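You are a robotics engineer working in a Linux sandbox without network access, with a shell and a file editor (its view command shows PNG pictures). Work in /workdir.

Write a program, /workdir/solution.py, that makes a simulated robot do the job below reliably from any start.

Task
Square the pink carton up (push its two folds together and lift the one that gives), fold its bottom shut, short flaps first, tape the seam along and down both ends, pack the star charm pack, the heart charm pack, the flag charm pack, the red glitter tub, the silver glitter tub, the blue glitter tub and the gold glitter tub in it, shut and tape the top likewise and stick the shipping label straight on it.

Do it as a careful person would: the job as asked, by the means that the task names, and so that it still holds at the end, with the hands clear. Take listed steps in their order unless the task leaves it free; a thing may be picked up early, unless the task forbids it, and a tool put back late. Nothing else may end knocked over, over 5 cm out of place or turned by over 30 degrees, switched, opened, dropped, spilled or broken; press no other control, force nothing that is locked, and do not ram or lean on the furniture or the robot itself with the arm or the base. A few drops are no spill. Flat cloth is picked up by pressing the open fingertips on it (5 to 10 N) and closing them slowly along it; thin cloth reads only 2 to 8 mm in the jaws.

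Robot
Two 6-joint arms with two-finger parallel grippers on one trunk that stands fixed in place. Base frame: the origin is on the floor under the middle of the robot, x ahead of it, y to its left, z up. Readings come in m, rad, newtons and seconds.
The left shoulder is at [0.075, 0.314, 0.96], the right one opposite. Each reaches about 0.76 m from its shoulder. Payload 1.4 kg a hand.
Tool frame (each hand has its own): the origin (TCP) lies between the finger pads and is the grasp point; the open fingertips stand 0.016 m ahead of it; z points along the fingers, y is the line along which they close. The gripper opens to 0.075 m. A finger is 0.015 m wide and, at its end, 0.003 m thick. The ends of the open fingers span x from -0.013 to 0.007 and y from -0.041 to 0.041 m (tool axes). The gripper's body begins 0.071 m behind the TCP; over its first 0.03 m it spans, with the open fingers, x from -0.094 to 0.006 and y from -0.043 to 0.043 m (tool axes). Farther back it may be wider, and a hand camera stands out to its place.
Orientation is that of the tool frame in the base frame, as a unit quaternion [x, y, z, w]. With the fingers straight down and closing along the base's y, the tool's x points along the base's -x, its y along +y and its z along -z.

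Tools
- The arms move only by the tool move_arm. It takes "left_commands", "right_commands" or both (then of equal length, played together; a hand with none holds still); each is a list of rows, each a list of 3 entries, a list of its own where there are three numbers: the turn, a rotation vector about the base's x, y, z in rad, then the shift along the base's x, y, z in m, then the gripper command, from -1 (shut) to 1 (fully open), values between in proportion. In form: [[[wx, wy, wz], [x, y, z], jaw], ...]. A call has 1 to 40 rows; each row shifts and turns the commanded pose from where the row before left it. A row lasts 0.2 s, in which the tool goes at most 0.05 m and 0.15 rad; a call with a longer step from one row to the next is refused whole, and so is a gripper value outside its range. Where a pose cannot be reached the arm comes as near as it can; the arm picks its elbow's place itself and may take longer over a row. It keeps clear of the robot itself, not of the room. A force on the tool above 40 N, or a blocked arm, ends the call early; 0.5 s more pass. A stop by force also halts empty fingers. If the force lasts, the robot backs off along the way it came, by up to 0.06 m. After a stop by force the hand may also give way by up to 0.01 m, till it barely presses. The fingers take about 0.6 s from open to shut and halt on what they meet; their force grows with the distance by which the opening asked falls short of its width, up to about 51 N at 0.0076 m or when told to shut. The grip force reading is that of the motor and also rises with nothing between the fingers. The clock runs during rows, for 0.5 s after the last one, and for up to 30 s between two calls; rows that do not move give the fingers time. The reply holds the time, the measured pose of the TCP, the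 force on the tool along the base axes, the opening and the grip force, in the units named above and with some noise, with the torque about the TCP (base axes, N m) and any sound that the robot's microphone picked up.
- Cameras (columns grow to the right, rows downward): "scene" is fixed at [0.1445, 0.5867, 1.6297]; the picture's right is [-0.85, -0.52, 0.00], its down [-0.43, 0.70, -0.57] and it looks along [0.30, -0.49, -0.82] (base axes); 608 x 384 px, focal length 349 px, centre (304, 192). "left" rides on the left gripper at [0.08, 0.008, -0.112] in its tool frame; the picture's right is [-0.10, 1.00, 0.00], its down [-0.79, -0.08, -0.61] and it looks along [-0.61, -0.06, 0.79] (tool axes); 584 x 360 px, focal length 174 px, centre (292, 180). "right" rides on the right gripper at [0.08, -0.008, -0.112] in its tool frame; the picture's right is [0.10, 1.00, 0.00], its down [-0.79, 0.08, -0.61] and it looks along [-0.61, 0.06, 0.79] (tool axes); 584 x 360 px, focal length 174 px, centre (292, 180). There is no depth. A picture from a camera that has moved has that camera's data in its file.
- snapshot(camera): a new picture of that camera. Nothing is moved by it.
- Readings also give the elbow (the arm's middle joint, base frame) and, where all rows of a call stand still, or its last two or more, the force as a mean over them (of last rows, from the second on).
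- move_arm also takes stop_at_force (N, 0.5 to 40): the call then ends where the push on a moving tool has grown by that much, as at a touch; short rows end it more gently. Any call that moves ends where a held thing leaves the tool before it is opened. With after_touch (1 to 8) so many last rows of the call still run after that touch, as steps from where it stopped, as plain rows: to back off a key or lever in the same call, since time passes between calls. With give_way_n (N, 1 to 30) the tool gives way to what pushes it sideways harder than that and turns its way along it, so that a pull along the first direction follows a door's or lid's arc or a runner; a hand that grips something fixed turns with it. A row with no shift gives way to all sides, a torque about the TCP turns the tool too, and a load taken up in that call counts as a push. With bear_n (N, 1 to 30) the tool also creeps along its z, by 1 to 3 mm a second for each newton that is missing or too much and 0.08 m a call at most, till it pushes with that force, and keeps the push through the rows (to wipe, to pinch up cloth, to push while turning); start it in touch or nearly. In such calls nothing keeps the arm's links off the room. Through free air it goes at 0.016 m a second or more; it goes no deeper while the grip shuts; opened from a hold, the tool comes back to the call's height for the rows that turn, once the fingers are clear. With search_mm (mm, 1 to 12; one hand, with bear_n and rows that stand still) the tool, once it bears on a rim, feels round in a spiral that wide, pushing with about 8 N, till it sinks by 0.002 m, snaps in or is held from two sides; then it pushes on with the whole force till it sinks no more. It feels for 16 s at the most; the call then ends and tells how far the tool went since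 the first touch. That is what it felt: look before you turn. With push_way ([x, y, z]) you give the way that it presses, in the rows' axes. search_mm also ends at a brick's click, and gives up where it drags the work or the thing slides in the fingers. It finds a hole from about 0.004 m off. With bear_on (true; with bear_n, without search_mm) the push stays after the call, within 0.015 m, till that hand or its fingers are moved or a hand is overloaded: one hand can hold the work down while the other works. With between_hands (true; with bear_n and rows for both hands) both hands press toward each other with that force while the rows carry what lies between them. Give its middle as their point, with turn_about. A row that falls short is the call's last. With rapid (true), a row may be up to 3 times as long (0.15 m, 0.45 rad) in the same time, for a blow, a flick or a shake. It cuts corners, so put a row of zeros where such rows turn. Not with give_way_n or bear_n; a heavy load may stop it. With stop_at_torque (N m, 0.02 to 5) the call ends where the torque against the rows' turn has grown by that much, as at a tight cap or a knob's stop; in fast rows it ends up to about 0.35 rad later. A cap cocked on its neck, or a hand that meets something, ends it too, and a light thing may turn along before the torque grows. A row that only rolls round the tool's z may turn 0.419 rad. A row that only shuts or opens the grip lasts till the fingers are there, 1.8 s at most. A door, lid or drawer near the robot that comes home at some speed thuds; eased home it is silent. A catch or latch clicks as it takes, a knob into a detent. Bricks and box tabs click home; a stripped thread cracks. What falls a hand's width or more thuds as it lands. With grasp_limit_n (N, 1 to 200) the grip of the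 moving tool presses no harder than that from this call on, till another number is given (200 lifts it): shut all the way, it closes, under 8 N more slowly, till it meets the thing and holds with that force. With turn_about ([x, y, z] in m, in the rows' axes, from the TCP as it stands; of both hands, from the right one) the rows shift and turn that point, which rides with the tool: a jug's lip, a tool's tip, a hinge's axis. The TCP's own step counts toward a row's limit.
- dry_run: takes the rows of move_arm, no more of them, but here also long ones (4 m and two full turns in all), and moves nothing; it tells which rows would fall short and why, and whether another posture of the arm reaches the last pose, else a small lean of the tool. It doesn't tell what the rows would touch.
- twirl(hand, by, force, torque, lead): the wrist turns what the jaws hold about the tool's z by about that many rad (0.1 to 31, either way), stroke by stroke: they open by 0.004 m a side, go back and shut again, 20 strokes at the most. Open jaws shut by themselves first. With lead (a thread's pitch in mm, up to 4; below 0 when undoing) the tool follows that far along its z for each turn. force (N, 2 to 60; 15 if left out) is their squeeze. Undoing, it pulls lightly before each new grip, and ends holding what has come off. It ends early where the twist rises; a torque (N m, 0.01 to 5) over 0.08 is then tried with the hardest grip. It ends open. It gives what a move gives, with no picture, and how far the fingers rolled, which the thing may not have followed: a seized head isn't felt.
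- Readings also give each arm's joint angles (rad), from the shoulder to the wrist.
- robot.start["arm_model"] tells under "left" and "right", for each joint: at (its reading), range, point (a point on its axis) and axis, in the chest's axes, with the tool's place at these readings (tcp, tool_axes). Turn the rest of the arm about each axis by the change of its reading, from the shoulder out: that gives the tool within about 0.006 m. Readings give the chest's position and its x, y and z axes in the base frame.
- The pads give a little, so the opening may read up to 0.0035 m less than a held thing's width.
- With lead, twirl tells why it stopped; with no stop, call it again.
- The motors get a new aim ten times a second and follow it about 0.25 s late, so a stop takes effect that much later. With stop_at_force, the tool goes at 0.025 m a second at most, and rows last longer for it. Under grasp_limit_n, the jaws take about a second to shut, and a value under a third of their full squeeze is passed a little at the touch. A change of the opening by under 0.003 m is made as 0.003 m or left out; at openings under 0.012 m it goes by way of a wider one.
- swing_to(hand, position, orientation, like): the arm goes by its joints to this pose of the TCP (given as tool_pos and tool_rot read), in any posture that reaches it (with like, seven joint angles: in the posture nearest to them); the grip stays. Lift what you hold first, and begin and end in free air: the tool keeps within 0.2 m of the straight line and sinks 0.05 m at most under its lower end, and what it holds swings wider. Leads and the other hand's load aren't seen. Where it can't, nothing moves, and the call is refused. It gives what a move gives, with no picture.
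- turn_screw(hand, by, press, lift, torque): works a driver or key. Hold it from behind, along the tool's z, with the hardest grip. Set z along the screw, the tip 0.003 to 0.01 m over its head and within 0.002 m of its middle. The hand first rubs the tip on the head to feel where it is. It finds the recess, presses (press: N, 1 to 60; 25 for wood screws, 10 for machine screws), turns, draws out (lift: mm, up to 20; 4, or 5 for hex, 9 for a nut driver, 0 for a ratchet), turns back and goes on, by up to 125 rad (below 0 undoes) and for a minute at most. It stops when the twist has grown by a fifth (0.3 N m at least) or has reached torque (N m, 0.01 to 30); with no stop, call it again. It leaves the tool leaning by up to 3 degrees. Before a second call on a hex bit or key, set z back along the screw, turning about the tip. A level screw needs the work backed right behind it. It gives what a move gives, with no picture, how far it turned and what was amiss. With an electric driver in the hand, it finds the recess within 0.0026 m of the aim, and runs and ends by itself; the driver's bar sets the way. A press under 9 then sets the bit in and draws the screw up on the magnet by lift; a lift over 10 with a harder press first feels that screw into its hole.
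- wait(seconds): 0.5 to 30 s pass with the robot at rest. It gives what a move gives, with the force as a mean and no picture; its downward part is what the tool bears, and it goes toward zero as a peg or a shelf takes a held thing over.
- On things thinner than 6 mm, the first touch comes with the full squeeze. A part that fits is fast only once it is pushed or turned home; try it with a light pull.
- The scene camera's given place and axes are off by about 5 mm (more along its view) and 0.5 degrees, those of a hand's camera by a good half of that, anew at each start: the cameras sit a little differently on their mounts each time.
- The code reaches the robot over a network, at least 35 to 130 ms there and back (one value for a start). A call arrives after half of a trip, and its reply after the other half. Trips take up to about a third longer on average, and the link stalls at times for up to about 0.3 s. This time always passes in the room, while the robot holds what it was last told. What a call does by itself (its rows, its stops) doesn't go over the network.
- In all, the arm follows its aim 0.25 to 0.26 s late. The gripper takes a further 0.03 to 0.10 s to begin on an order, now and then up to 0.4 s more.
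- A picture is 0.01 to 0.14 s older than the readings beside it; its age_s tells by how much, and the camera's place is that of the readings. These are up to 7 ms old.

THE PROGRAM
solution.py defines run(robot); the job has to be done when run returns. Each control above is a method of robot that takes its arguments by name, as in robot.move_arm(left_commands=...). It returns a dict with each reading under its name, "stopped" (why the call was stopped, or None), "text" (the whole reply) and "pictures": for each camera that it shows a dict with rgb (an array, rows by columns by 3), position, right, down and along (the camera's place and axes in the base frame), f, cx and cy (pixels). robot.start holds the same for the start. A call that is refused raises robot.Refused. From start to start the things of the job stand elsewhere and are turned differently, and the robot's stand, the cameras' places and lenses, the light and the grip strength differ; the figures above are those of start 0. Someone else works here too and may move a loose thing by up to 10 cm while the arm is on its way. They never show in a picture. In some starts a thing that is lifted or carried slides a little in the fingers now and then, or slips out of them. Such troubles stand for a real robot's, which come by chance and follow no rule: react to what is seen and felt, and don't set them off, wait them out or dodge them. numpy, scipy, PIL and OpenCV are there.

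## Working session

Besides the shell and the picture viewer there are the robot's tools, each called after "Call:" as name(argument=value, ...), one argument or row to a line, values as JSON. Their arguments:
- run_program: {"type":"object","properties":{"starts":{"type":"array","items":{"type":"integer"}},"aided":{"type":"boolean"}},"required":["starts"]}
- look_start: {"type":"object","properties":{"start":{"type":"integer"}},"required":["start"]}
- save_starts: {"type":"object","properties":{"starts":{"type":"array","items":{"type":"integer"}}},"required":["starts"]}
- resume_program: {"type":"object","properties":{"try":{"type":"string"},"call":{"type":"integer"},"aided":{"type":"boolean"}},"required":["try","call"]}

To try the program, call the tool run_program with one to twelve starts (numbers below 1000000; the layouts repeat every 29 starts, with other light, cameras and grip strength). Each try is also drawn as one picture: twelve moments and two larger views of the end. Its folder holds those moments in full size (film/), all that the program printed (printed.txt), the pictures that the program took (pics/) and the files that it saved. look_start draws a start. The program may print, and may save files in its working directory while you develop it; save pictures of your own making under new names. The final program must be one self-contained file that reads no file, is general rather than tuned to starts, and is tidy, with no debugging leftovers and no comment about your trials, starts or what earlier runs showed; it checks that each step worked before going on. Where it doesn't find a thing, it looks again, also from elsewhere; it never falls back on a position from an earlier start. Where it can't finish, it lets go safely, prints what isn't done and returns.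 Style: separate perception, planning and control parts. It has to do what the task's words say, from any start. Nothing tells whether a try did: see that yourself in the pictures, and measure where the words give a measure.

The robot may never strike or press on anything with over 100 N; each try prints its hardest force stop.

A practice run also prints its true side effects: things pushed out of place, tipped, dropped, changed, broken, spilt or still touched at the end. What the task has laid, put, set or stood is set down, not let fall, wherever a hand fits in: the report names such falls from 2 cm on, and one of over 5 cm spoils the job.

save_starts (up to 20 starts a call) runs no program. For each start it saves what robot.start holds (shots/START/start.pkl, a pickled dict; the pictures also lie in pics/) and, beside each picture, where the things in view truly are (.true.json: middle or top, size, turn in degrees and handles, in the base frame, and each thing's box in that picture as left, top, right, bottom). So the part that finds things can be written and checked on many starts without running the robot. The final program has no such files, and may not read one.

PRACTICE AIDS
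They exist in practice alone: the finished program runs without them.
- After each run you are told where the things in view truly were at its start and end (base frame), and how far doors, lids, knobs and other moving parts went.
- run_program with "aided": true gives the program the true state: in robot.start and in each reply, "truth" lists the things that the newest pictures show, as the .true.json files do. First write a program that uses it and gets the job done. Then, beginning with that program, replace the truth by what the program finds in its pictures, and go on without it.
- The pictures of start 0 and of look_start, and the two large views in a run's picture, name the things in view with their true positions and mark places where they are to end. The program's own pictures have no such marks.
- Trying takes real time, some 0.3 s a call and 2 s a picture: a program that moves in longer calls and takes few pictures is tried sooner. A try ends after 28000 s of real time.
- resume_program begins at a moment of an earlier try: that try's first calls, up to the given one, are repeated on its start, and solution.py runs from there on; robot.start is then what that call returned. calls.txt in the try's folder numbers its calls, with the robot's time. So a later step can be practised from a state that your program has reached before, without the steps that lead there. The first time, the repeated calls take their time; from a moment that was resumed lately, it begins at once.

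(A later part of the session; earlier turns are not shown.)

```bash
cd /workdir && cat prog/g_rig.py prog/j_folds.py prog/z_job.py dev.py
```

```text
from f_poses import *
from scipy.spatial.transform import Rotation

# ---------------------------------------------------------------------------------------------------------------------
# Control: the two soft arms, moved by true poses and by the forces they are to exert
# ---------------------------------------------------------------------------------------------------------------------

NO_PUSH = np.zeros(3)
OPEN, SHUT = 1.0, -1.0


class Trouble(Exception):
    """A step did not work."""


def expect(condition, complaint):
    if not condition:
        raise Trouble(complaint)


def read_pose(reply, hand):
    return frame(reply[hand + "_tool_pos"], Rotation.from_quat(reply[hand + "_tool_rot"]).as_matrix())


def jaw_for(opening):
    return float(np.clip(opening / 0.0375 - 1, -1, 1))


class Hand:
    """What one hand is told to do: its true pose (aim), its jaw and its push; `sent` is the pose the robot holds."""

    def __init__(self, bias, read, opening):
        self.arm, self.bias, self.trim = bias.arm, bias, np.zeros(6)
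        self.aim, self.sent, self.jaw, self.push = bias.true(read), read, jaw_for(opening), NO_PUSH
        self.lapsed, self.adrift = None, True
        self.carry()

    def carry(self, load=(), weight=0.0, balance=TIP, point=TIP):
        """Declares the spheres round a load, its weight, its centre of mass and the point that pushes."""
        self.load, self.weight, self.balance, self.point = load, weight, balance, point

    def effort(self, T, push):
        """The joint torques that bear the load and exert the push."""
        if not self.weight and not push.any():
            return np.zeros(6)
        q = self.arm.solve(T)[0]
        return self.arm.torques(q, self.point, push) + self.arm.torques(q, self.balance, self.weight * Z)

    def command(self, T, push):
        """The pose to send so that the soft, offset joints come to T under that effort."""
        return self.bias.read(T, self.trim + self.effort(T, push) * (1 / Arm.STIFFNESS + Arm.FLEX))

    def steps(self, rows):
        """The rows of move_arm that lead through the given absolute rows."""
        steps, self.lapsed = [], None
        for sent, self.jaw, self.aim, self.push in rows:
            distance, angle = gap(self.sent, sent)
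            sent = blend(self.sent, sent, 1 / max(1, distance / 0.0499, angle / 0.1499))
            steps.append([rotvec(sent[:3, :3] @ self.sent[:3, :3].T).tolist(),
                          (sent[:3, 3] - self.sent[:3, 3]).tolist(), float(self.jaw)])
            self.sent = sent
        return steps

    def states(self, legs):
        """The (pose, jaw, push) after each leg; a leg is a pose, a jaw value, a push or a tuple of these."""
        states = [(self.aim, self.jaw, self.push)]
        for leg in legs if isinstance(legs, list) else [legs]:
            parts = {np.ndim(part): part for part in (leg if isinstance(leg, tuple) else [leg])}
            pose, jaw, push = states[-1]
            states.append((parts.get(2, pose), parts.get(0, jaw), parts.get(1, NO_PUSH if 2 in parts else push)))
        return states


class Rig:
    """Moves the arms and takes pictures."""

    def __init__(self, robot, biases):
        self.robot, self.now, self.heard = robot, robot.start, ""
        self.hands = {name: Hand(biases[name], read_pose(self.now, name), self.opening(name)) for name in HANDS}

    def pose(self, name):
        hand = self.hands[name]
        return hand.bias.true(read_pose(self.now, name), -Arm.FLEX * hand.effort(hand.aim, hand.push))

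    def aim(self, name):
        return self.hands[name].aim

    def lag(self, name):
        return self.pose(name)[:3, 3] - self.aim(name)[:3, 3]

    def opening(self, name):
        return self.now[name + "_width"]

    def spheres(self, name):
        return balls(name, ARMS[name].solve(self.aim(name))[0], self.opening(name), self.hands[name].load)

    def set_biases(self, biases):
        for name, hand in self.hands.items():
            hand.aim, hand.bias = biases[name].true(hand.bias.read(hand.aim)), biases[name]

    def rows(self, plans, speed, turn):
        """Rows (sent pose, jaw, aim, push) for plans with equally many legs, which the hands run in step."""
        rows = {name: [] for name in plans}
        sent = {name: self.hands[name].sent for name in plans}
        for index in range(1, len(next(iter(plans.values())))):
            count, extra = 1, {}
            for name, states in plans.items():
                hand, (A, _, a), (B, _, b) = self.hands[name], states[index - 1], states[index]
                extra[name] = inv(hand.command(A, a)) @ sent[name]
                fine = [sent[name]] + [hand.command(blend(A, B, s), a + s * (b - a)) for s in (1 / 3, 2 / 3, 1)]
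                distance, angle = 3 * np.max(list(map(gap, fine, fine[1:])), 0)
                count = max(count, distance / 0.046, angle / 0.138, *(vec(*gap(A, B)) / vec(speed, turn) / 0.2))
            count = int(np.ceil(count - 1e-6))
            for name, states in plans.items():
                (A, _, a), (B, jaw, b) = states[index - 1], states[index]
                for s in np.arange(1, count + 1) / count:
                    T, push = blend(A, B, s), a + s * (b - a)
                    sent[name] = self.hands[name].command(T, push) @ blend(extra[name], np.eye(4), s)
                    rows[name].append((sent[name], jaw, T, push))
        return rows

    def move(self, legs, speed=0.23, turn=0.69, hold=0):
        """Runs the legs given for each hand, then `hold` rows at rest; raises Trouble if the robot ends them early."""
        plans = {name: self.hands[name].states(legs[name]) for name in legs}
        if len({len(states) for states in plans.values()}) == 1:
            rows = self.rows(plans, speed, turn)
        else:
            rows = {name: self.rows({name: states}, speed, turn)[name] for name, states in plans.items()}
        count = max(map(len, rows.values())) + hold
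        self.play({name: own + own[-1:] * (count - len(own)) for name, own in rows.items()}, count)

    def play(self, rows, count):
        first = 0
        while first < count:
            for name, hand in self.hands.items():
                if name not in rows and hand.lapsed is not None:
                    rows[name] = [hand.lapsed] * count
            commands = {name + "_commands": self.hands[name].steps(rows[name][first:first + 40]) for name in rows}
            self.now = self.robot.move_arm(**commands)
            self.heard += " " + str(self.now.get("heard", ""))
            why = self.now["stopped"] or next((key for key in self.now if "out of reach" in key), "")
            if not why:
                first += 40
                continue
            harmless = "left the tool" in why and not any(len(hand.load) for hand in self.hands.values())
            for name, hand in self.hands.items():
                if name not in rows:
                    hand.lapsed = (hand.sent, hand.jaw, hand.aim, hand.push)
                elif not harmless:
                    hand.aim, hand.push, hand.trim = self.pose(name), NO_PUSH, np.zeros(6)
                hand.sent, hand.adrift = read_pose(self.now, name), True
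            if not harmless:
                raise Trouble("the arm was stopped: " + why)
            row = re.search(r"row (\d+)", why)
            first = min(first + (int(row[1]) - 1 if row else 39), count - 1)

    def correct(self, *names, gain=0.8):
        """Leans the next commands against what the joints lag behind, up to a bounded effort."""
        for name in names:
            hand = self.hands[name]
            lag = hand.arm.solve(hand.aim)[0] - hand.arm.solve(self.pose(name))[0]
            hand.trim = np.clip(hand.trim + gain * lag, -Arm.EFFORT / Arm.STIFFNESS, Arm.EFFORT / Arm.STIFFNESS)

    def relax(self, *names):
        for name in names or HANDS:
            self.hands[name].trim = np.zeros(6)

    def track(self, legs, **pace):
        """Moves and then corrects the lag, so that a path of such moves is held under load."""
        self.move(legs, **pace)
        self.correct(*legs)

    def anchor(self, name):
        """In free air, makes the pose that the robot holds known again after a stop."""
        hand = self.hands[name]
        if hand.adrift:
            sent = hand.command(hand.aim, NO_PUSH)
            try:
                self.now = self.robot.swing_to(hand=name, position=sent[:3, 3].tolist(),
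                                               orientation=Rotation.from_matrix(sent[:3, :3]).as_quat().tolist())
            except self.robot.Refused:
                return
            hand.sent, hand.lapsed, hand.adrift = sent, None, bool(self.now["stopped"])

    def travel(self, goals, solids, jaw=None):
        """Takes one or both hands to poses in free air, round the solids and each other."""
        self.relax(*goals)
        legs = {}
        for name, goal in goals.items():
            hand, other = self.hands[name], OTHER[name]
            expect(hand.arm.solve(goal)[1] > 0, f"the {name} hand can't reach where it has to go")
            opening = self.opening(name) if jaw is None else (jaw + 1) * 0.0375
            obstacle = self.spheres(other) if other not in goals else None
            legs[name], _ = route(name, hand.aim, goal, solids, opening, hand.load, obstacle)
            if jaw is not None:
                legs[name][0] = (legs[name][0], jaw)
        self.move(legs, hold=1)
        for name in goals:
            self.anchor(name)

    def snapshot(self, camera):
        return self.robot.snapshot(camera=camera)["pictures"][camera]
from i_carry import *

# ---------------------------------------------------------------------------------------------------------------------
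# Control: squaring the carton up, standing it and folding its flaps
# ---------------------------------------------------------------------------------------------------------------------

ACROSS, SLANT, ASTRIDE = -85.0, -35.0, 0.062


class Folder(Worker):
    """Works on the open carton. Short flaps are folded while it stands ACROSS the table, long ones at a SLANT."""

    def square(self):
        rig, carton = self.rig, self.scene.carton
        folds = Folds(carton)
        left, right = folds.left(), folds.right()
        angles = [angle for angle in (7, 12, 20, 30, 45, 60, 75, 90, 100) if angle > 90 - carton.lean]
        flat = carton.lean > 80
        ready = shifted(right, HOVER) if flat else folds.lifting(90 - carton.lean, 0.05)[0]
        rig.move({"left": SHUT, "right": jaw_for(Folds.CRADLE)})
        self.go({"left": shifted(left, HOVER), "right": ready})
        expect(self.eyes.carton_stayed(*HANDS), "the carton has moved")
        rig.track({"left": shifted(left, 0.02 * Z), "right": shifted(right, 0.02 * Z) if flat else ready}, speed=0.12)
        rig.move({"left": shifted(left, -0.008 * Z), "right": shifted(right, -0.008 * Z) if flat else ready}, speed=0.04, hold=1)
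        left, inward = rig.pose("left"), -folds.across
        if flat:
            right = shifted(right, rig.lag("right")[2] * Z - 0.008 * Z + 0.024 * folds.across)
            rig.move({"left": (left, -8 * Z), "right": right}, speed=0.05)
            rig.move({"left": (left, 8 * (inward - Z)), "right": (right, -8 * inward)}, speed=0.05, hold=1)
            left = rig.pose("left")
            folds.feel(rig.pose("right"))
            expect(abs(folds.hinge[0] + LONG / 2) < 0.022, "the fingers missed the carton's folds")
            rig.move({"left": (left, 20 * inward - 10 * Z), "right": folds.lifting(2)}, speed=0.05)
        for first in range(0, len(angles), 2):
            lifts = [folds.lifting(angle) for angle in angles[first:first + 2]]
            rig.move({"left": [(left, -(push @ inward) * inward - 8 * Z) for _, push in lifts], "right": lifts}, speed=0.1)
        rig.move({"right": folds.lifting(108)})
        rig.relax("left")
        rig.move({"left": [shifted(left, 0.012 * (Z - inward)), shifted(left, 0.08 * (Z - inward))]})
        rig.move({"right": [folds.lifting(angle) for angle in (120, 130, 138)]}, speed=0.1)
        rig.move({"right": [folds.lifting(120), folds.lifting(100)[0], shifted(folds.lifting(85)[0], 0.035 * (Z + inward))]}, speed=0.15)
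        expect(abs(self.eyes.carton(replace(carton, lean=6.0), lean=15).lean) < 20, "the carton did not stay square")

    def stand(self):
        """Stands the squared carton on its top flaps, so that its bottom is up."""
        rig, lying = self.rig, self.scene.carton
        before, around, bent = upper_flap_grip(lying)
        self.go({"left": REST["left"], "right": before}, OPEN)
        expect(self.eyes.carton_stayed("right"), "the carton has moved")
        rig.track({"right": around}, speed=0.1)
        rig.move({"right": [(blend(around, bent, 0.5), 0.0), (bent, SHUT)]}, speed=0.04)
        self.grip("right", SHUT, 0.0005, 0.008, "the carton's flap")
        rig.relax("right")
        goal = Carton(self.scene.bench(), ACROSS, lying.lean).folded(right=-20)
        raised, over, down = shifted(bent, 0.1 * Z), standing_grip(goal, 17, 0.03, 0.055), standing_grip(goal, 15, 0, 0.005)
        rig.move({"right": raised}, speed=0.12)
        rig.track({"right": [frame((raised[:3, 3] + over[:3, 3]) / 2 + [-0.03, 0, 0.04], pointing(0, 30, -10)), over]})
        rig.move({"right": down}, speed=0.04, hold=1)
        self.let_go("right", 0.0, backed(down, 0.04))
        self.eyes.carton(goal, lean=12)

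    def ramp_down(self, side):
        """Starts a short flap off, bearing on it so steeply that the open carton neither slides nor folds flat."""
        rig, carton = self.rig, self.scene.carton
        start = max(0.0, carton.angle(side))
        ready = shifted(ramping(carton, side, start), 0.012 * Z + 0.004 * hinge_axes(carton, side)[0])
        self.go({"right": shifted(ready, 0.015 * Z)}, SHUT)
        rig.track({"right": ready})
        for angle in (12, 24, 35, 44, 52):
            rig.move({"right": (ramping(carton, side, max(angle, start)), -4 * Z)})
            rig.correct("right", gain=0.5)
        rig.relax("right")
        rig.move({"right": [ramping(carton, side, 35, 0.002), shifted(ramping(carton, side, 20, 0.006), 0.03 * Z)]}, speed=0.12)
        self.eyes.carton(carton.folded(**{side: 28.0}), flaps=(8, 8, 2, 2))

    def fold_short_flaps(self):
        """Bends both short flaps far inward at once, so that they stay nearly shut."""
        rig, carton = self.rig, self.scene.carton
        if not carton.floored and min(carton.angle("near"), carton.angle("far")) < 18:
            for side in ("far", "near"):
                self.go({"left": REST["left"]})
                self.ramp_down(side)
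            carton = self.scene.carton
        starts = dict(zip(HANDS, (carton.angle("near"), carton.angle("far"))))
        self.go({hand: overbending(carton, hand, starts[hand], 0.035) for hand in HANDS}, SHUT)
        rig.track({hand: overbending(carton, hand, starts[hand], 0.012) for hand in HANDS})
        for angle in (15, 30, 45, 60, 75, 90, 105, 120, 132, 140):
            if angle > min(starts.values()):
                rig.track({hand: overbending(carton, hand, max(angle, starts[hand] + 5)) for hand in HANDS})
        rig.relax()
        rig.move({hand: [overbending(carton, hand, *at) for at in ((115, 0.002), (80, 0.006), (50, 0.02), (20, 0.03))] for hand in HANDS},
                 speed=0.12)
        carton = self.eyes.carton(carton.folded(near=77, far=77), flaps=(10, 10, 15, 15))
        expect(min(carton.angle("near"), carton.angle("far")) > 55, "a short flap sprang back")

    def spread(self):
        """Holds both short flaps down with the open right fingers, and by them steers the carton to its slant."""
        rig, carton = self.rig, self.scene.carton
        self.go({"right": between_flaps(carton, 0.085, 0.0, 25)}, 0.2)
        rig.track({"right": [between_flaps(carton, 0.035), between_flaps(carton, 0.0)]}, speed=0.1)
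        rig.move({"right": jaw_for(0.066)}, hold=1)
        rig.move({"right": [(between_flaps(carton, -0.02), -12 * Z), (between_flaps(carton, -0.046), -10 * Z)]}, speed=0.04, hold=1)
        goal = replace(carton, place=self.scene.bench(), yaw=SLANT)
        rig.relax("right")
        rig.track({"right": [between_flaps(partway(carton, goal, s), -0.032) for s in np.linspace(0, 1, 5)]}, speed=0.07, turn=0.4)
        rig.move({"right": between_flaps(goal, -0.044)}, speed=0.05, hold=1)
        self.eyes.carton(goal.folded(near=105, far=105), ["left"], flaps=(8, 8, 0, 0))

    def fold_long_flaps(self):
        """Leaves the left hand holding both long flaps shut."""
        rig = self.rig
        self.spread()
        carton = self.scene.carton
        start = carton.angle("left")
        self.go({"left": flap_grip(carton, start, 0.075)}, 0.2)
        rig.track({"left": flap_grip(carton, start)}, speed=0.1)
        rig.move({"left": flap_grip(carton, start)})
        self.grip("left", SHUT, 0.0005, 0.008, "the long flap")
        for angle in (15, 30, 45):
            rig.track({"left": flap_grip(carton, max(angle, start))})
        rig.relax("right")
        rig.move({"right": [0.0, 0.0, 0.0, between_flaps(carton, 0.03, -0.035, 20), between_flaps(carton, 0.09, -0.045, 25)]})
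        self.go({"right": vantage("right", carton, self.scene.solids())})
        for angle in (58, 72):
            rig.track({"left": flap_grip(carton, angle)})
        rig.relax("left")
        rig.move({"left": flap_grip(carton, 39)})
        self.let_go("left", -0.3, flap_grip(carton, 39, 0.075))
        carton = self.eyes.carton(carton.folded(left=36, near=82, far=82), flaps=(12, 8, 3, 3))
        self.press_long_flaps(carton)

    def press_long_flaps(self, carton):
        rig, starts = self.rig, {side: carton.angle(side) for side in HANDS}
        along = {"left": -0.03, "right": 0.0}
        self.go({side: shifted(pressing(carton, side, starts[side], along[side], 0.035), 0.02 * Z) for side in HANDS}, SHUT)
        rig.track({side: pressing(carton, side, starts[side], along[side], 0.012) for side in HANDS})
        for angle in (starts["left"] + 12, 60, 75, 90):
            force = np.linalg.norm(flap_push(carton, "left", angle)) * ramp(angle - starts["left"], 0, 30)
            rig.track({"left": (pressing(carton, "left", angle, along["left"]), -force * Z)})
        holding = rig.aim("left"), rig.hands["left"].push
        for angle in (-10, 5, 20, 35, 50, 65, 78, 90):
            push = flap_push(carton, "right", angle) * ramp(angle - starts["right"], 0, 15)
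            rig.track({"right": (pressing(carton, "right", max(angle, starts["right"]), along["right"]), push),
                       "left": (holding[0], holding[1] - 0.5 * push * [1, 1, 0])})
        self.scene.carton = carton.folded(left=90, right=90, near=90, far=90)
        rig.relax("left")
        rig.move({"left": (pressing(carton, "left", 90, -0.06), -5 * Z)}, speed=0.06)
        rig.move({"left": [(astride(carton, -0.075, 0.002), jaw_for(ASTRIDE), -3 * Z), (astride(carton, -0.075), -11 * Z)]}, speed=0.03, hold=2)
        rig.relax("right")
        rig.move({"right": pressing(carton, "right", 90, along["right"], 0.06)})
        rig.correct("left")
        rig.move({"left": (astride(carton, -0.075), -11 * Z)})
        carton = self.eyes.carton(self.scene.carton, ["right"], flaps=(8, 8, 0, 0))
        expect(min(carton.angle("left"), carton.angle("right")) > 75, "a long flap sprang up")
from j_folds import *

# ---------------------------------------------------------------------------------------------------------------------
# The job
# ---------------------------------------------------------------------------------------------------------------------


class Job:
    def __init__(self, robot):
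        optics = Optics(robot.start["pictures"], {hand: read_pose(robot.start, hand) for hand in HANDS})
        self.rig = Rig(robot, optics.biases)
        self.eyes = Eyes(self.rig, optics)
        self.porter, self.gunner, self.folder = (skill(self.rig, self.eyes) for skill in (Porter, Gunner, Folder))
        self.gun_home = None

    def steps(self):
        return [("find the things", self.survey),
                ("lay the gun aside", self.gun_aside),
                ("make room", self.make_room),
                ("square the carton up", self.folder.square),
                ("stand it bottom up", self.folder.stand),
                ("fold the bottom's short flaps", self.folder.fold_short_flaps),
                ("fold the bottom's long flaps", self.folder.fold_long_flaps)]

    def survey(self):
        self.gun_home = self.eyes.survey().gun

    def keep_out(self):
        scene = self.eyes.scene
        return scene.working_room() + Folds(scene.carton).room()

    def gun_aside(self):
        self.gunner.make_room(self.keep_out())

    def make_room(self):
        self.porter.clear(self.keep_out())
"""development harness: logging, checkpoints, resume"""
import sys,os,glob,pickle,time,traceback,json
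sys.path.insert(0,'/workdir/prog')
from z_job import *
import z_job,h_eyes,d_finders
np.set_printoptions(precision=3,suppress=True,linewidth=220)
I=lambda v,k=1:'('+','.join(str(int(round(x*k))) for x in v)+')'
def startno(): return int(os.getcwd().split('start')[-1].split('_')[0])
class Proxy:
    def __init__(s,robot): s.r=robot; s.start=robot.start; s.Refused=robot.Refused; s.n=0; s.truth={}; s.fresh={}; s.note(robot.start); s.after=None
    def note(s,reply):
        for t in reply.get('truth') or []: s.truth[t['name']]=t; s.fresh[t['name']]=t
    def __getattr__(s,name):
        def call(**k):
            s.n+=1; reply=getattr(s.r,name)(**k)
            if name=='snapshot': s.note(reply)
            else:
                s.fresh={}
                ex={k:v for k,v in reply.items() if v and ('reach' in k or not k.startswith(('left','right','chest','time','text','truth','pictures','stops so far')))}
                if ex: print('      !',str(ex)[:170])
            return reply
        return call
def told(T):
    o=[]
    for k,t in T.items():
        if k=='pink carton': o.append(f"C{I(t['centre'],1e3)} y{t['yaw']:.0f} t{t['tilt']}")
        elif 'carton' in k and abs(t.get('now',0))>2.5: o.append(''.join(w[0] for w in k.split()[2:])+f"={t['now']:.0f}")
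    return ' '.join(sorted(o))
def carton_error(c,T):
    f=T.get('pink carton')
    if not f: return ''
    ws=[w.mean(0) for w in c.parts()[:2]]; e=min((w-f['centre'] for w in ws),key=np.linalg.norm)
    return f"err{I(e,1e3)} {wrap(c.yaw-f['yaw'],180):.1f}"
def show(c): return f"{I(c.place,1e3)} y{c.yaw:.0f} l{c.lean:.0f} f{I(c.flaps)}"
class Dev:
    def __init__(s,robot,verbose=(),peek=()):
        s.robot=Proxy(robot); s.verbose,s.peek=verbose,peek; s.step=''; s.done=[]; s.k=0; s.saved=[]
        state=None
        if robot.start['time']>0.5:
            for f in sorted(glob.glob(f'/workdir/runs/*_start{startno()}*/ck_*.pkl')):
                t=float(f.split('_')[-1][:-4])
                if abs(t-robot.start['time'])<0.4:
                    c=pickle.load(open(f,'rb'))
                    if all(gap(c['read'][h],read_pose(robot.start,h))[0]<0.002 for h in HANDS): state=c
            if not state: raise SystemExit('no checkpoint')
            s.robot.start=dict(robot.start,pictures=state['pictures']); s.robot.n=state['n']; s.done=state['done']; s.robot.truth=state['truth']
        s.pictures={h:{k:v for k,v in p.items() if k!='rgb'} for h,p in s.robot.start['pictures'].items()}
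        s.job=job=Job(s.robot)
        if state:
            job.rig.hands=state['hands']; job.eyes.optics=state['optics']; job.eyes.scene=state['scene']
            for name,d in state['own'].items(): (job if name=='job' else getattr(job,name)).__dict__.update(d)
        s.hook()
    def log(s,tag):
        rig=s.job.rig; t=f"[{rig.now['time']:.0f}] {tag}"
        for h in s.moved:
            t+=f" {h[0]}{I(rig.pose(h)[:3,3],1e3)} e{I(rig.lag(h),1e3)} F{I(rig.now[h+'_contact_force'])} w{rig.opening(h)*1e3:.0f}"
        print(t,'|',told(s.robot.fresh),flush=True)
    def hook(s):
        rig,eyes=s.job.rig,s.job.eyes; move,view=rig.move,eyes.view
        def match(names): return any(n in s.step for n in names)
        def moved(legs,**k):
            fr=sys._getframe(1); name=fr.f_code.co_name
            if name=='track': fr=fr.f_back
            tag=f'{fr.f_code.co_name}:{fr.f_lineno}'; s.moved=list(legs)
            try: move(legs,**k)
            finally:
                if name!='travel' and match(s.peek): s.robot.snapshot(camera='scene')
                if name!='travel' and match(s.verbose): s.log(tag)
        rig.move=moved
        def viewed(camera):
            v=view(camera); s.k+=1
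            if s.step!='find the things' or os.path.exists('/workdir/KEEP_SURVEY'):
                w=copy.copy(v); w.rgb=np.uint8(v.rgb.clip(0,255)); w.clear=np.uint8(v.clear); w.truth=dict(s.robot.fresh); w.step=s.step; w.index=s.k; v.index=s.k
                pickle.dump(w,open(f'v{s.k:03d}.pkl','wb'))
            return v
        eyes.view=viewed
        ids=lambda V:[getattr(v,'index',0) for v in V]
        def fc(views,guess,*a):
            c,fit=d_finders.fit_carton(views,guess,*a); pickle.dump((guess,a,c),open(f'fit{ids(views)[0]:03d}.pkl','wb'))
            print(f"   carton {ids(views)} {show(c)} a{fit.agreement:.2f} n{fit.count} {carton_error(c,s.robot.fresh)} | {told(s.robot.fresh)}"); return c,fit
        def ft(views,kind,*a):
            th,sc=d_finders.find_thing(views,kind,*a); t=s.robot.fresh.get(kind.name)
            print(f"   {kind.name} {ids(views)[:3]} {I(th.place,1e3)} s{sc:.2f}",t and f"err{I(th.place-t['centre'][:2],1e3)} {wrap(th.yaw-t['yaw'],90) if kind.symmetry else 0:.0f} z{t['centre'][2]} t{t.get('tilt')}"); return th,sc
        def fg(views,guess,**k):
            G,fit=d_finders.fit_gun(views,guess,**k); t=s.robot.fresh.get('blue tape gun')
            print(f"   gun {ids(views)} {I(G[:3,3],1e3)} y{bearing(G[:,0]):.0f} d{I((inv(guess)@G)[:3,3],1e3)}{I(np.degrees(rotvec((inv(guess)@G)[:3,:3])))} a{fit.agreement:.2f} n{fit.count}",t and f"err{I(G[:3,3]-t['centre'],1e3)} {wrap(bearing(G[:,0])-t['yaw']):.1f}"); return G,fit
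        for m in list(sys.modules.values()):
            if getattr(m,'__file__',None) and '/prog/' in m.__file__ and os.path.basename(m.__file__)>='h':
                m.fit_carton,m.find_thing,m.fit_gun=fc,ft,fg
    def checkpoint(s):
        job=s.job; job.rig.now=s.robot.wait(seconds=0.5); t=job.rig.now['time']
        plain=lambda o:{k:v for k,v in o.__dict__.items() if not isinstance(v,(Rig,Eyes,Worker)) and not callable(v)}
        own={k:plain(v) for k,v in job.__dict__.items() if isinstance(v,Worker)}; own['job']=plain(job)
        pickle.dump(dict(n=s.robot.n,done=s.done,hands=job.rig.hands,optics=job.eyes.optics,scene=job.eyes.scene,own=own,pictures=s.pictures,truth=s.robot.truth,
                         read={h:read_pose(job.rig.now,h) for h in HANDS}),open(f'ck_{len(s.done):02d}_{t:.2f}.pkl','wb'))
        print(f'== {len(s.done)} {s.step}: t={t:.1f} call {s.robot.n}',flush=True)
    def run(s,last=None,steps=None):
        try:
            for words,step in steps or s.job.steps():
                if words in s.done: continue
                s.step=words
                s.job.persist(step) if hasattr(s.job,'persist') else step()
                s.done.append(words); s.checkpoint()
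                if last and last in words: break
        except Trouble as e: print('TROUBLE',s.step,':',e,'@',[f'{f.name}:{f.lineno}' for f in traceback.extract_tb(e.__traceback__)][1:5]); s.robot.snapshot(camera='scene'); print(told(s.robot.fresh))
        except Exception: traceback.print_exc(file=sys.stdout)
        print(' '*2600+'.')
```

```bash
cd /workdir && cat prog/h_eyes.py prog/i_carry.py prog/e_routes.py
```

```text
from g_rig import *

# ---------------------------------------------------------------------------------------------------------------------
# Looking: moving the cameras to where they can see, and keeping the scene up to date
# ---------------------------------------------------------------------------------------------------------------------

GOODS_AREA, LABEL_AREA, GUN_AREA = ((0.22, -0.35), (0.8, 0.45)), ((0.45, -0.2), (0.85, 0.35)), ((0.25, -0.85), (0.78, -0.25))


class Eyes:
    def __init__(self, rig, optics):
        self.rig, self.optics, self.scene = rig, optics, None

    def view(self, camera):
        arms = np.vstack([self.rig.spheres(hand) for hand in HANDS if hand != camera])
        return self.optics.view(camera, self.rig.snapshot(camera), self.rig.opening(camera) if camera in HANDS else 0, arms)

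    def tour(self, hand, poses, solids):
        views = []
        for T in poses:
            self.rig.travel({hand: T}, solids, OPEN)
            views.append(self.view(hand))
        self.rig.travel({hand: REST[hand]}, solids)
        return views

    def survey(self):
        """Calibrates the arms on the flat carton and finds everything."""
        self.rig.travel(REST, UNSURVEYED, OPEN)
        views = [self.view("scene")]
        for hand, above in zip(HANDS, (OVER_GOODS, OVER_GUN)):
            views += self.tour(hand, [ARMS[hand].pose(vec(*q)) for q in CALIBRATION[hand]] + above, UNSURVEYED)
        guess = search_carton(views[:1], Carton(vec(0.45, -0.18), -90, 88, standing=False), 0.18, 30)
        carton, agreement = self.optics.calibrate(views, fit_carton(views[:1], guess, 0, 0)[0])
        expect(agreement > 0.7, "the flat carton is not found")
        self.rig.set_biases(self.optics.biases)
        gun, score = find_gun(views, *GUN_AREA)
        expect(score > 0.5, "the tape gun is not found")
        label, score = find_thing(views, LABEL, *LABEL_AREA)
        expect(score > 0.5, "the shipping label is not found")
        goods = find_goods(views, GOODS, *GOODS_AREA, [label.place])
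        known = [carton.solid(), *Gun.solids(gun), *feeder(label), *(thing.solid() for thing in goods.values())]
        front, clutter = survey_table(views, known)
        self.scene = Scene(carton, goods, gun, label, front, clutter + feeder(label))
        return self.scene

    def carton(self, guess, hands=HANDS, lean=6.0, flaps=12.0):
        """Looks at the carton with the fixed camera and from the given hands, which go to where they see it well."""
        scene = self.scene
        scene.carton = guess
        self.rig.travel({hand: vantage(hand, guess, scene.solids()) for hand in hands}, scene.solids())
        views = [self.view(camera) for camera in ("scene", *hands)]
        carton, fit = fit_carton(views, guess, lean, flaps)
        if fit.agreement < 0.75:
            other = fit_carton(views, search_carton(views, guess, 0.12, 30), lean, flaps)
            carton, fit = max((carton, fit), other, key=lambda found: found[1].count)
        expect(fit.agreement > 0.5, "the carton is not seen as it should be")
        scene.carton = carton
        return carton

    def carton_stayed(self, *hands):
        """Whether the carton is still where it was, as seen from where the hands are now."""
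        before = self.scene.carton
        carton, fit = fit_carton([self.view(camera) for camera in ("scene", *hands)], before, 0, 3)
        return fit.agreement > 0.5 and np.linalg.norm(carton.place - before.place) < 0.012

    def goods(self, kinds):
        """Looks the table over for goods whose place is not known."""
        scene = self.scene
        for kind in kinds:
            scene.goods.pop(kind, None)
        self.rig.travel(REST, scene.solids())
        views = [self.view("scene")]
        for hand, poses in (("left", OVER_GOODS), ("right", [vantage("right", scene.carton, scene.solids())])):
            views += self.tour(hand, [T for T in poses if merit(hand, [T], scene.solids(), 0.075) > 0.5], scene.solids())
            for view in views:
                view.hide(scene.carton.parts(), margin=2)
            taken = [thing.place for thing in (scene.label, *scene.goods.values())]
            scene.goods.update(find_goods(views, [kind for kind in kinds if kind not in scene.goods], *GOODS_AREA, taken))
            if all(kind in scene.goods for kind in kinds):
                return
        raise Trouble("not all the goods are found")

    def thing(self, hand, thing):
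        """A thing as a hand above it sees it, or None if it isn't there."""
        taken = [other.place for other in self.scene.goods.values() if other.kind != thing.kind]
        seen, score = find_thing([self.view(hand)], thing.kind, thing.place - 0.02, thing.place + 0.02, taken)
        turn = wrap(seen.yaw - thing.yaw, thing.kind.symmetry) if thing.kind.symmetry else 0.0
        return replace(seen, yaw=thing.yaw + turn) if score > 0.6 else None

    def gun(self):
        """Looks for the gun anywhere on its side of the table."""
        scene = self.scene
        gun, score = find_gun(self.tour("right", OVER_GUN, scene.solids()), *GUN_AREA)
        expect(score > 0.5, "the tape gun is not found")
        scene.gun = gun
from h_eyes import *

# ---------------------------------------------------------------------------------------------------------------------
# Control: taking things up and setting them down
# ---------------------------------------------------------------------------------------------------------------------


class Worker:
    """What all the skills share: the arms, the cameras and what is known of the table."""

    def __init__(self, rig, eyes):
        self.rig, self.eyes = rig, eyes

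    @property
    def scene(self):
        return self.eyes.scene

    def go(self, goals, jaw=None):
        self.rig.travel(goals, self.scene.solids(), jaw)
        self.rig.correct(*goals)

    def descend(self, hand, T):
        self.rig.track({hand: blend(T, hover(T), 0.35)}, speed=0.15)
        self.rig.track({hand: shifted(T, 0.005 * Z)}, speed=0.06)
        self.rig.move({hand: T}, speed=0.04)

    def grip(self, hand, jaw, low, high, what):
        self.rig.move({hand: jaw}, hold=3)
        expect(low < self.rig.opening(hand) < high, f"the {hand} hand missed {what}")

    def let_go(self, hand, jaw, away):
        self.rig.hands[hand].carry()
        self.rig.relax(hand)
        self.rig.move({hand: jaw}, hold=2)
        self.rig.move({hand: away}, speed=0.15)


class Porter(Worker):
    """Carries the goods about."""

    def take(self, hand, kind, choose):
        """Lifts a thing in the grasp that choose(thing) gives; returns the thing as it stood, and the grasp."""
        for _ in range(4):
            thing = self.scene.goods[kind]
            T, value = choose(thing)
            expect(value > 0, f"the {kind.name} can't be reached")
            self.go({hand: hover(T)}, jaw_for(opening_for(thing)))
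            seen = self.eyes.thing(hand, thing)
            if seen is None:
                self.eyes.goods([kind])
                continue
            self.scene.goods[kind] = seen
            if np.linalg.norm(seen.place - thing.place) < 0.015 and abs(seen.yaw - thing.yaw) < 12:
                break
        else:
            raise Trouble(f"the {kind.name} is not where it was seen")
        T = upright(seen.place, seen.yaw) @ inv(upright(thing.place, thing.yaw)) @ T
        self.descend(hand, T)
        width = 2 * kind.half
        self.grip(hand, jaw_for(width - 0.0055), width - 0.0045, width + 0.005, f"the {kind.name}")
        self.rig.hands[hand].carry([(0, 0, 0.002, 1.3 * kind.half)], 0.3)
        del self.scene.goods[kind]
        self.rig.move({hand: blend(T, hover(T), 0.7)}, speed=0.15)
        return seen, T

    def reach_for(self, kind, keep_out):
        """The hand that can take a thing, once any other goods that hinder it are out of the way."""
        scene, thing = self.scene, self.scene.goods[kind]
        for without in ([kind], GOODS):
            options = {hand: best_grasp(hand, thing, scene.solids("table", *without)) for hand in HANDS}
            hand = "left" if options["left"][1] > 0.35 else max(HANDS, key=lambda name: options[name][1])
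            if options[hand][1] > 0:
                break
        else:
            raise Trouble(f"the {kind.name} can't be reached")
        if without is GOODS:
            needed = swept(hand, [options[hand][0]], opening_for(thing))
            for other in list(scene.goods.values()):
                if other.kind != kind and clearance(footprint(other), needed) < 0:
                    self.shift(other.kind, other.place, keep_out + needed)
        return hand

    def shift(self, kind, wanted, keep_out, fits=lambda thing: 1.0):
        """Sets a thing down on the table as near as can be to the place wanted."""
        scene, hand = self.scene, self.reach_for(kind, keep_out)
        self.go({OTHER[hand]: REST[OTHER[hand]]})
        thing, T = self.take(hand, kind, lambda thing: best_grasp(hand, thing, scene.solids("table", kind)))
        there, release = best_release(hand, thing, T, free_places(thing, scene, wanted, keep_out), scene.solids("table"), fits)
        there, release = (thing, T) if there is None else (there, release)
        self.go({hand: blend(release, hover(release), 0.7)})
        self.descend(hand, release)
        self.let_go(hand, jaw_for(opening_for(thing)), hover(release))
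        scene.goods[kind] = there
        seen = self.eyes.thing(hand, there)
        if seen is None:
            self.eyes.goods([kind])
        else:
            scene.goods[kind] = seen

    def clear(self, keep_out):
        """Moves the goods out of the given solids."""
        scene = self.scene
        missing = [kind for kind in GOODS if kind not in scene.goods]
        if missing:
            self.eyes.goods(missing)
        for _ in range(2 * len(GOODS)):
            inside = [thing for thing in scene.goods.values() if clearance(footprint(thing), keep_out) < 0]
            if not inside:
                return
            thing = max(inside, key=lambda thing: thing.place[1])
            self.shift(thing.kind, vec(min(thing.place[0], 0.5), 0.14), keep_out)
        raise Trouble("the goods stay in the way")


class Gunner(Worker):
    """Handles the tape gun with the right hand. `held` is the tool's pose in the gun's frame."""

    held = None

    def way_to(self, G):
        return max((15, 28, 0, 42), key=lambda pitch: gun_merit(G, pitch, self.scene))

    def take(self, way):
        scene, grip = self.scene, gun_grip(way)
        for _ in range(4):
            before = scene.gun
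            self.go({"right": hover(before @ grip)}, jaw_for(0.06))
            seen, fit = fit_gun([self.eyes.view("right")], before)
            if fit.agreement < 0.5:
                self.eyes.gun()
                continue
            scene.gun = seen
            if gap(seen, before)[0] < 0.015:
                break
        else:
            raise Trouble("the tape gun is not where it was seen")
        self.descend("right", seen @ grip)
        self.grip("right", SHUT, Gun.WIDTH - 0.006, Gun.WIDTH + 0.005, "the tape gun")
        self.hold(shifted(grip, (inv(seen) @ self.rig.pose("right") - grip)[:3, 3] * [1, 0, 1]))
        scene.gun = None
        self.rig.move({"right": shifted(seen @ grip, 0.04 * Z)}, speed=0.1)

    def hold(self, held, share=1.0):
        self.held = held
        self.rig.hands["right"].carry(Gun.spheres(inv(held)), share * Gun.WEIGHT, *apply(inv(held), [Gun.BALANCE, Gun.ROLLER]))

    def put(self, G):
        T = G @ self.held
        self.go({"right": shifted(T, 0.04 * Z)})
        self.rig.track({"right": shifted(T, 0.012 * Z)}, speed=0.08)
        self.hold(self.held, 0.4)
        self.rig.move({"right": T}, speed=0.03, hold=1)
        self.hold(self.held, 0.0)
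        self.rig.relax("right")
        self.rig.move({"right": T})
        self.let_go("right", jaw_for(0.06), hover(T))
        self.held, self.scene.gun = None, G
        seen, fit = fit_gun([self.eyes.view("right")], G)
        if fit.agreement < 0.5:
            self.eyes.gun()
        else:
            self.scene.gun = seen

    def carry_to(self, G):
        self.take(self.way_to(self.scene.gun))
        self.put(G)

    def make_room(self, keep_out):
        """Lays the gun out of the way; if it can be done, so that it is ready for taping."""
        scene = self.scene
        if clearance(Gun.spheres(scene.gun), keep_out) < 0:
            way = self.way_to(scene.gun)
            berth = gun_berth(scene, way, True, keep_out)
            berth = gun_berth(scene, way, False, keep_out) if berth is None else berth
            expect(berth is not None, "there is no room for the tape gun")
            self.carry_to(berth)
from d_finders import *

# ---------------------------------------------------------------------------------------------------------------------
# Planning: ways through free air
# ---------------------------------------------------------------------------------------------------------------------

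TABLE_TOP = Solid(frame(), (0.1, -1.5, 0.0), (1.5, 1.5, TABLE))
STAND = [Solid(frame(), (-0.5, -0.5, 0.0), (0.165, 0.5, 0.89)), Solid(frame(), (-0.3, -0.37, 0.0), (0.13, 0.37, 1.04))]
FURNITURE = [TABLE_TOP, *STAND]
ROW_SHIFT, ROW_TURN = 0.041, 0.123


def clearance(own, solids, other=None):
    """The least room between spheres and the solids or another set of spheres."""
    least = min((solid.distance(own[:, :3]) - own[:, 3]).min() for solid in solids)
    if other is not None:
        apart = np.linalg.norm(own[:, None, :3] - other[:, :3], axis=2) - own[:, 3:] - other[:, 3]
        least = min(least, apart.min())
    return least


def route(hand, start, goal, solids, opening, load=(), other=None, margin=0.03):
    """Poses that lead from start to goal by the joints, with the arm raised as much as the obstacles ask for,
    and how much of the wanted room is missing on the way."""
    arm = ARMS[hand]
    a, b = arm.solve(start)[0], arm.solve(goal)[0]

    def free(q):
        return clearance(balls(hand, q, opening, load), solids, other)

    s = np.linspace(0, 1, 33)
    first, last = min(margin, free(a) - 0.002), min(margin, free(b) - 0.002)
    wanted = np.minimum(np.interp(s, [0.05, 0.2], [first, margin]), np.interp(s, [0.8, 0.95], [margin, last]))
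    missing, way = np.inf, None
    for rise, delay in [(0, 0)] + list(itertools.product((0.07, 0.14, 0.22, 0.32, 0.45, 0.6), (0, 0.2))):
        along = np.clip((s - delay) / (1 - 2 * delay), 0, 1)
        path = a + np.outer(along * along * (3 - 2 * along) if delay else along, b - a)
        path[:, 1] -= rise * np.sin(np.pi * s).clip(0) ** 0.7
        short = max(room - free(q) for room, q in zip(wanted, path))
        if short < missing - 0.002:
            missing, way = short, path
        if missing <= 0:
            break
    poses = [arm.pose(q) for q in way]
    length = np.cumsum([0] + [max(shift / ROW_SHIFT, turn / ROW_TURN) for shift, turn in map(gap, poses, poses[1:])])
    marks = np.linspace(0, length[-1], int(np.ceil(length[-1])) + 1)[1:-1]
    return [arm.pose(vec(*(np.interp(mark, length, joint) for joint in way.T))) for mark in marks] + [goal], missing
```

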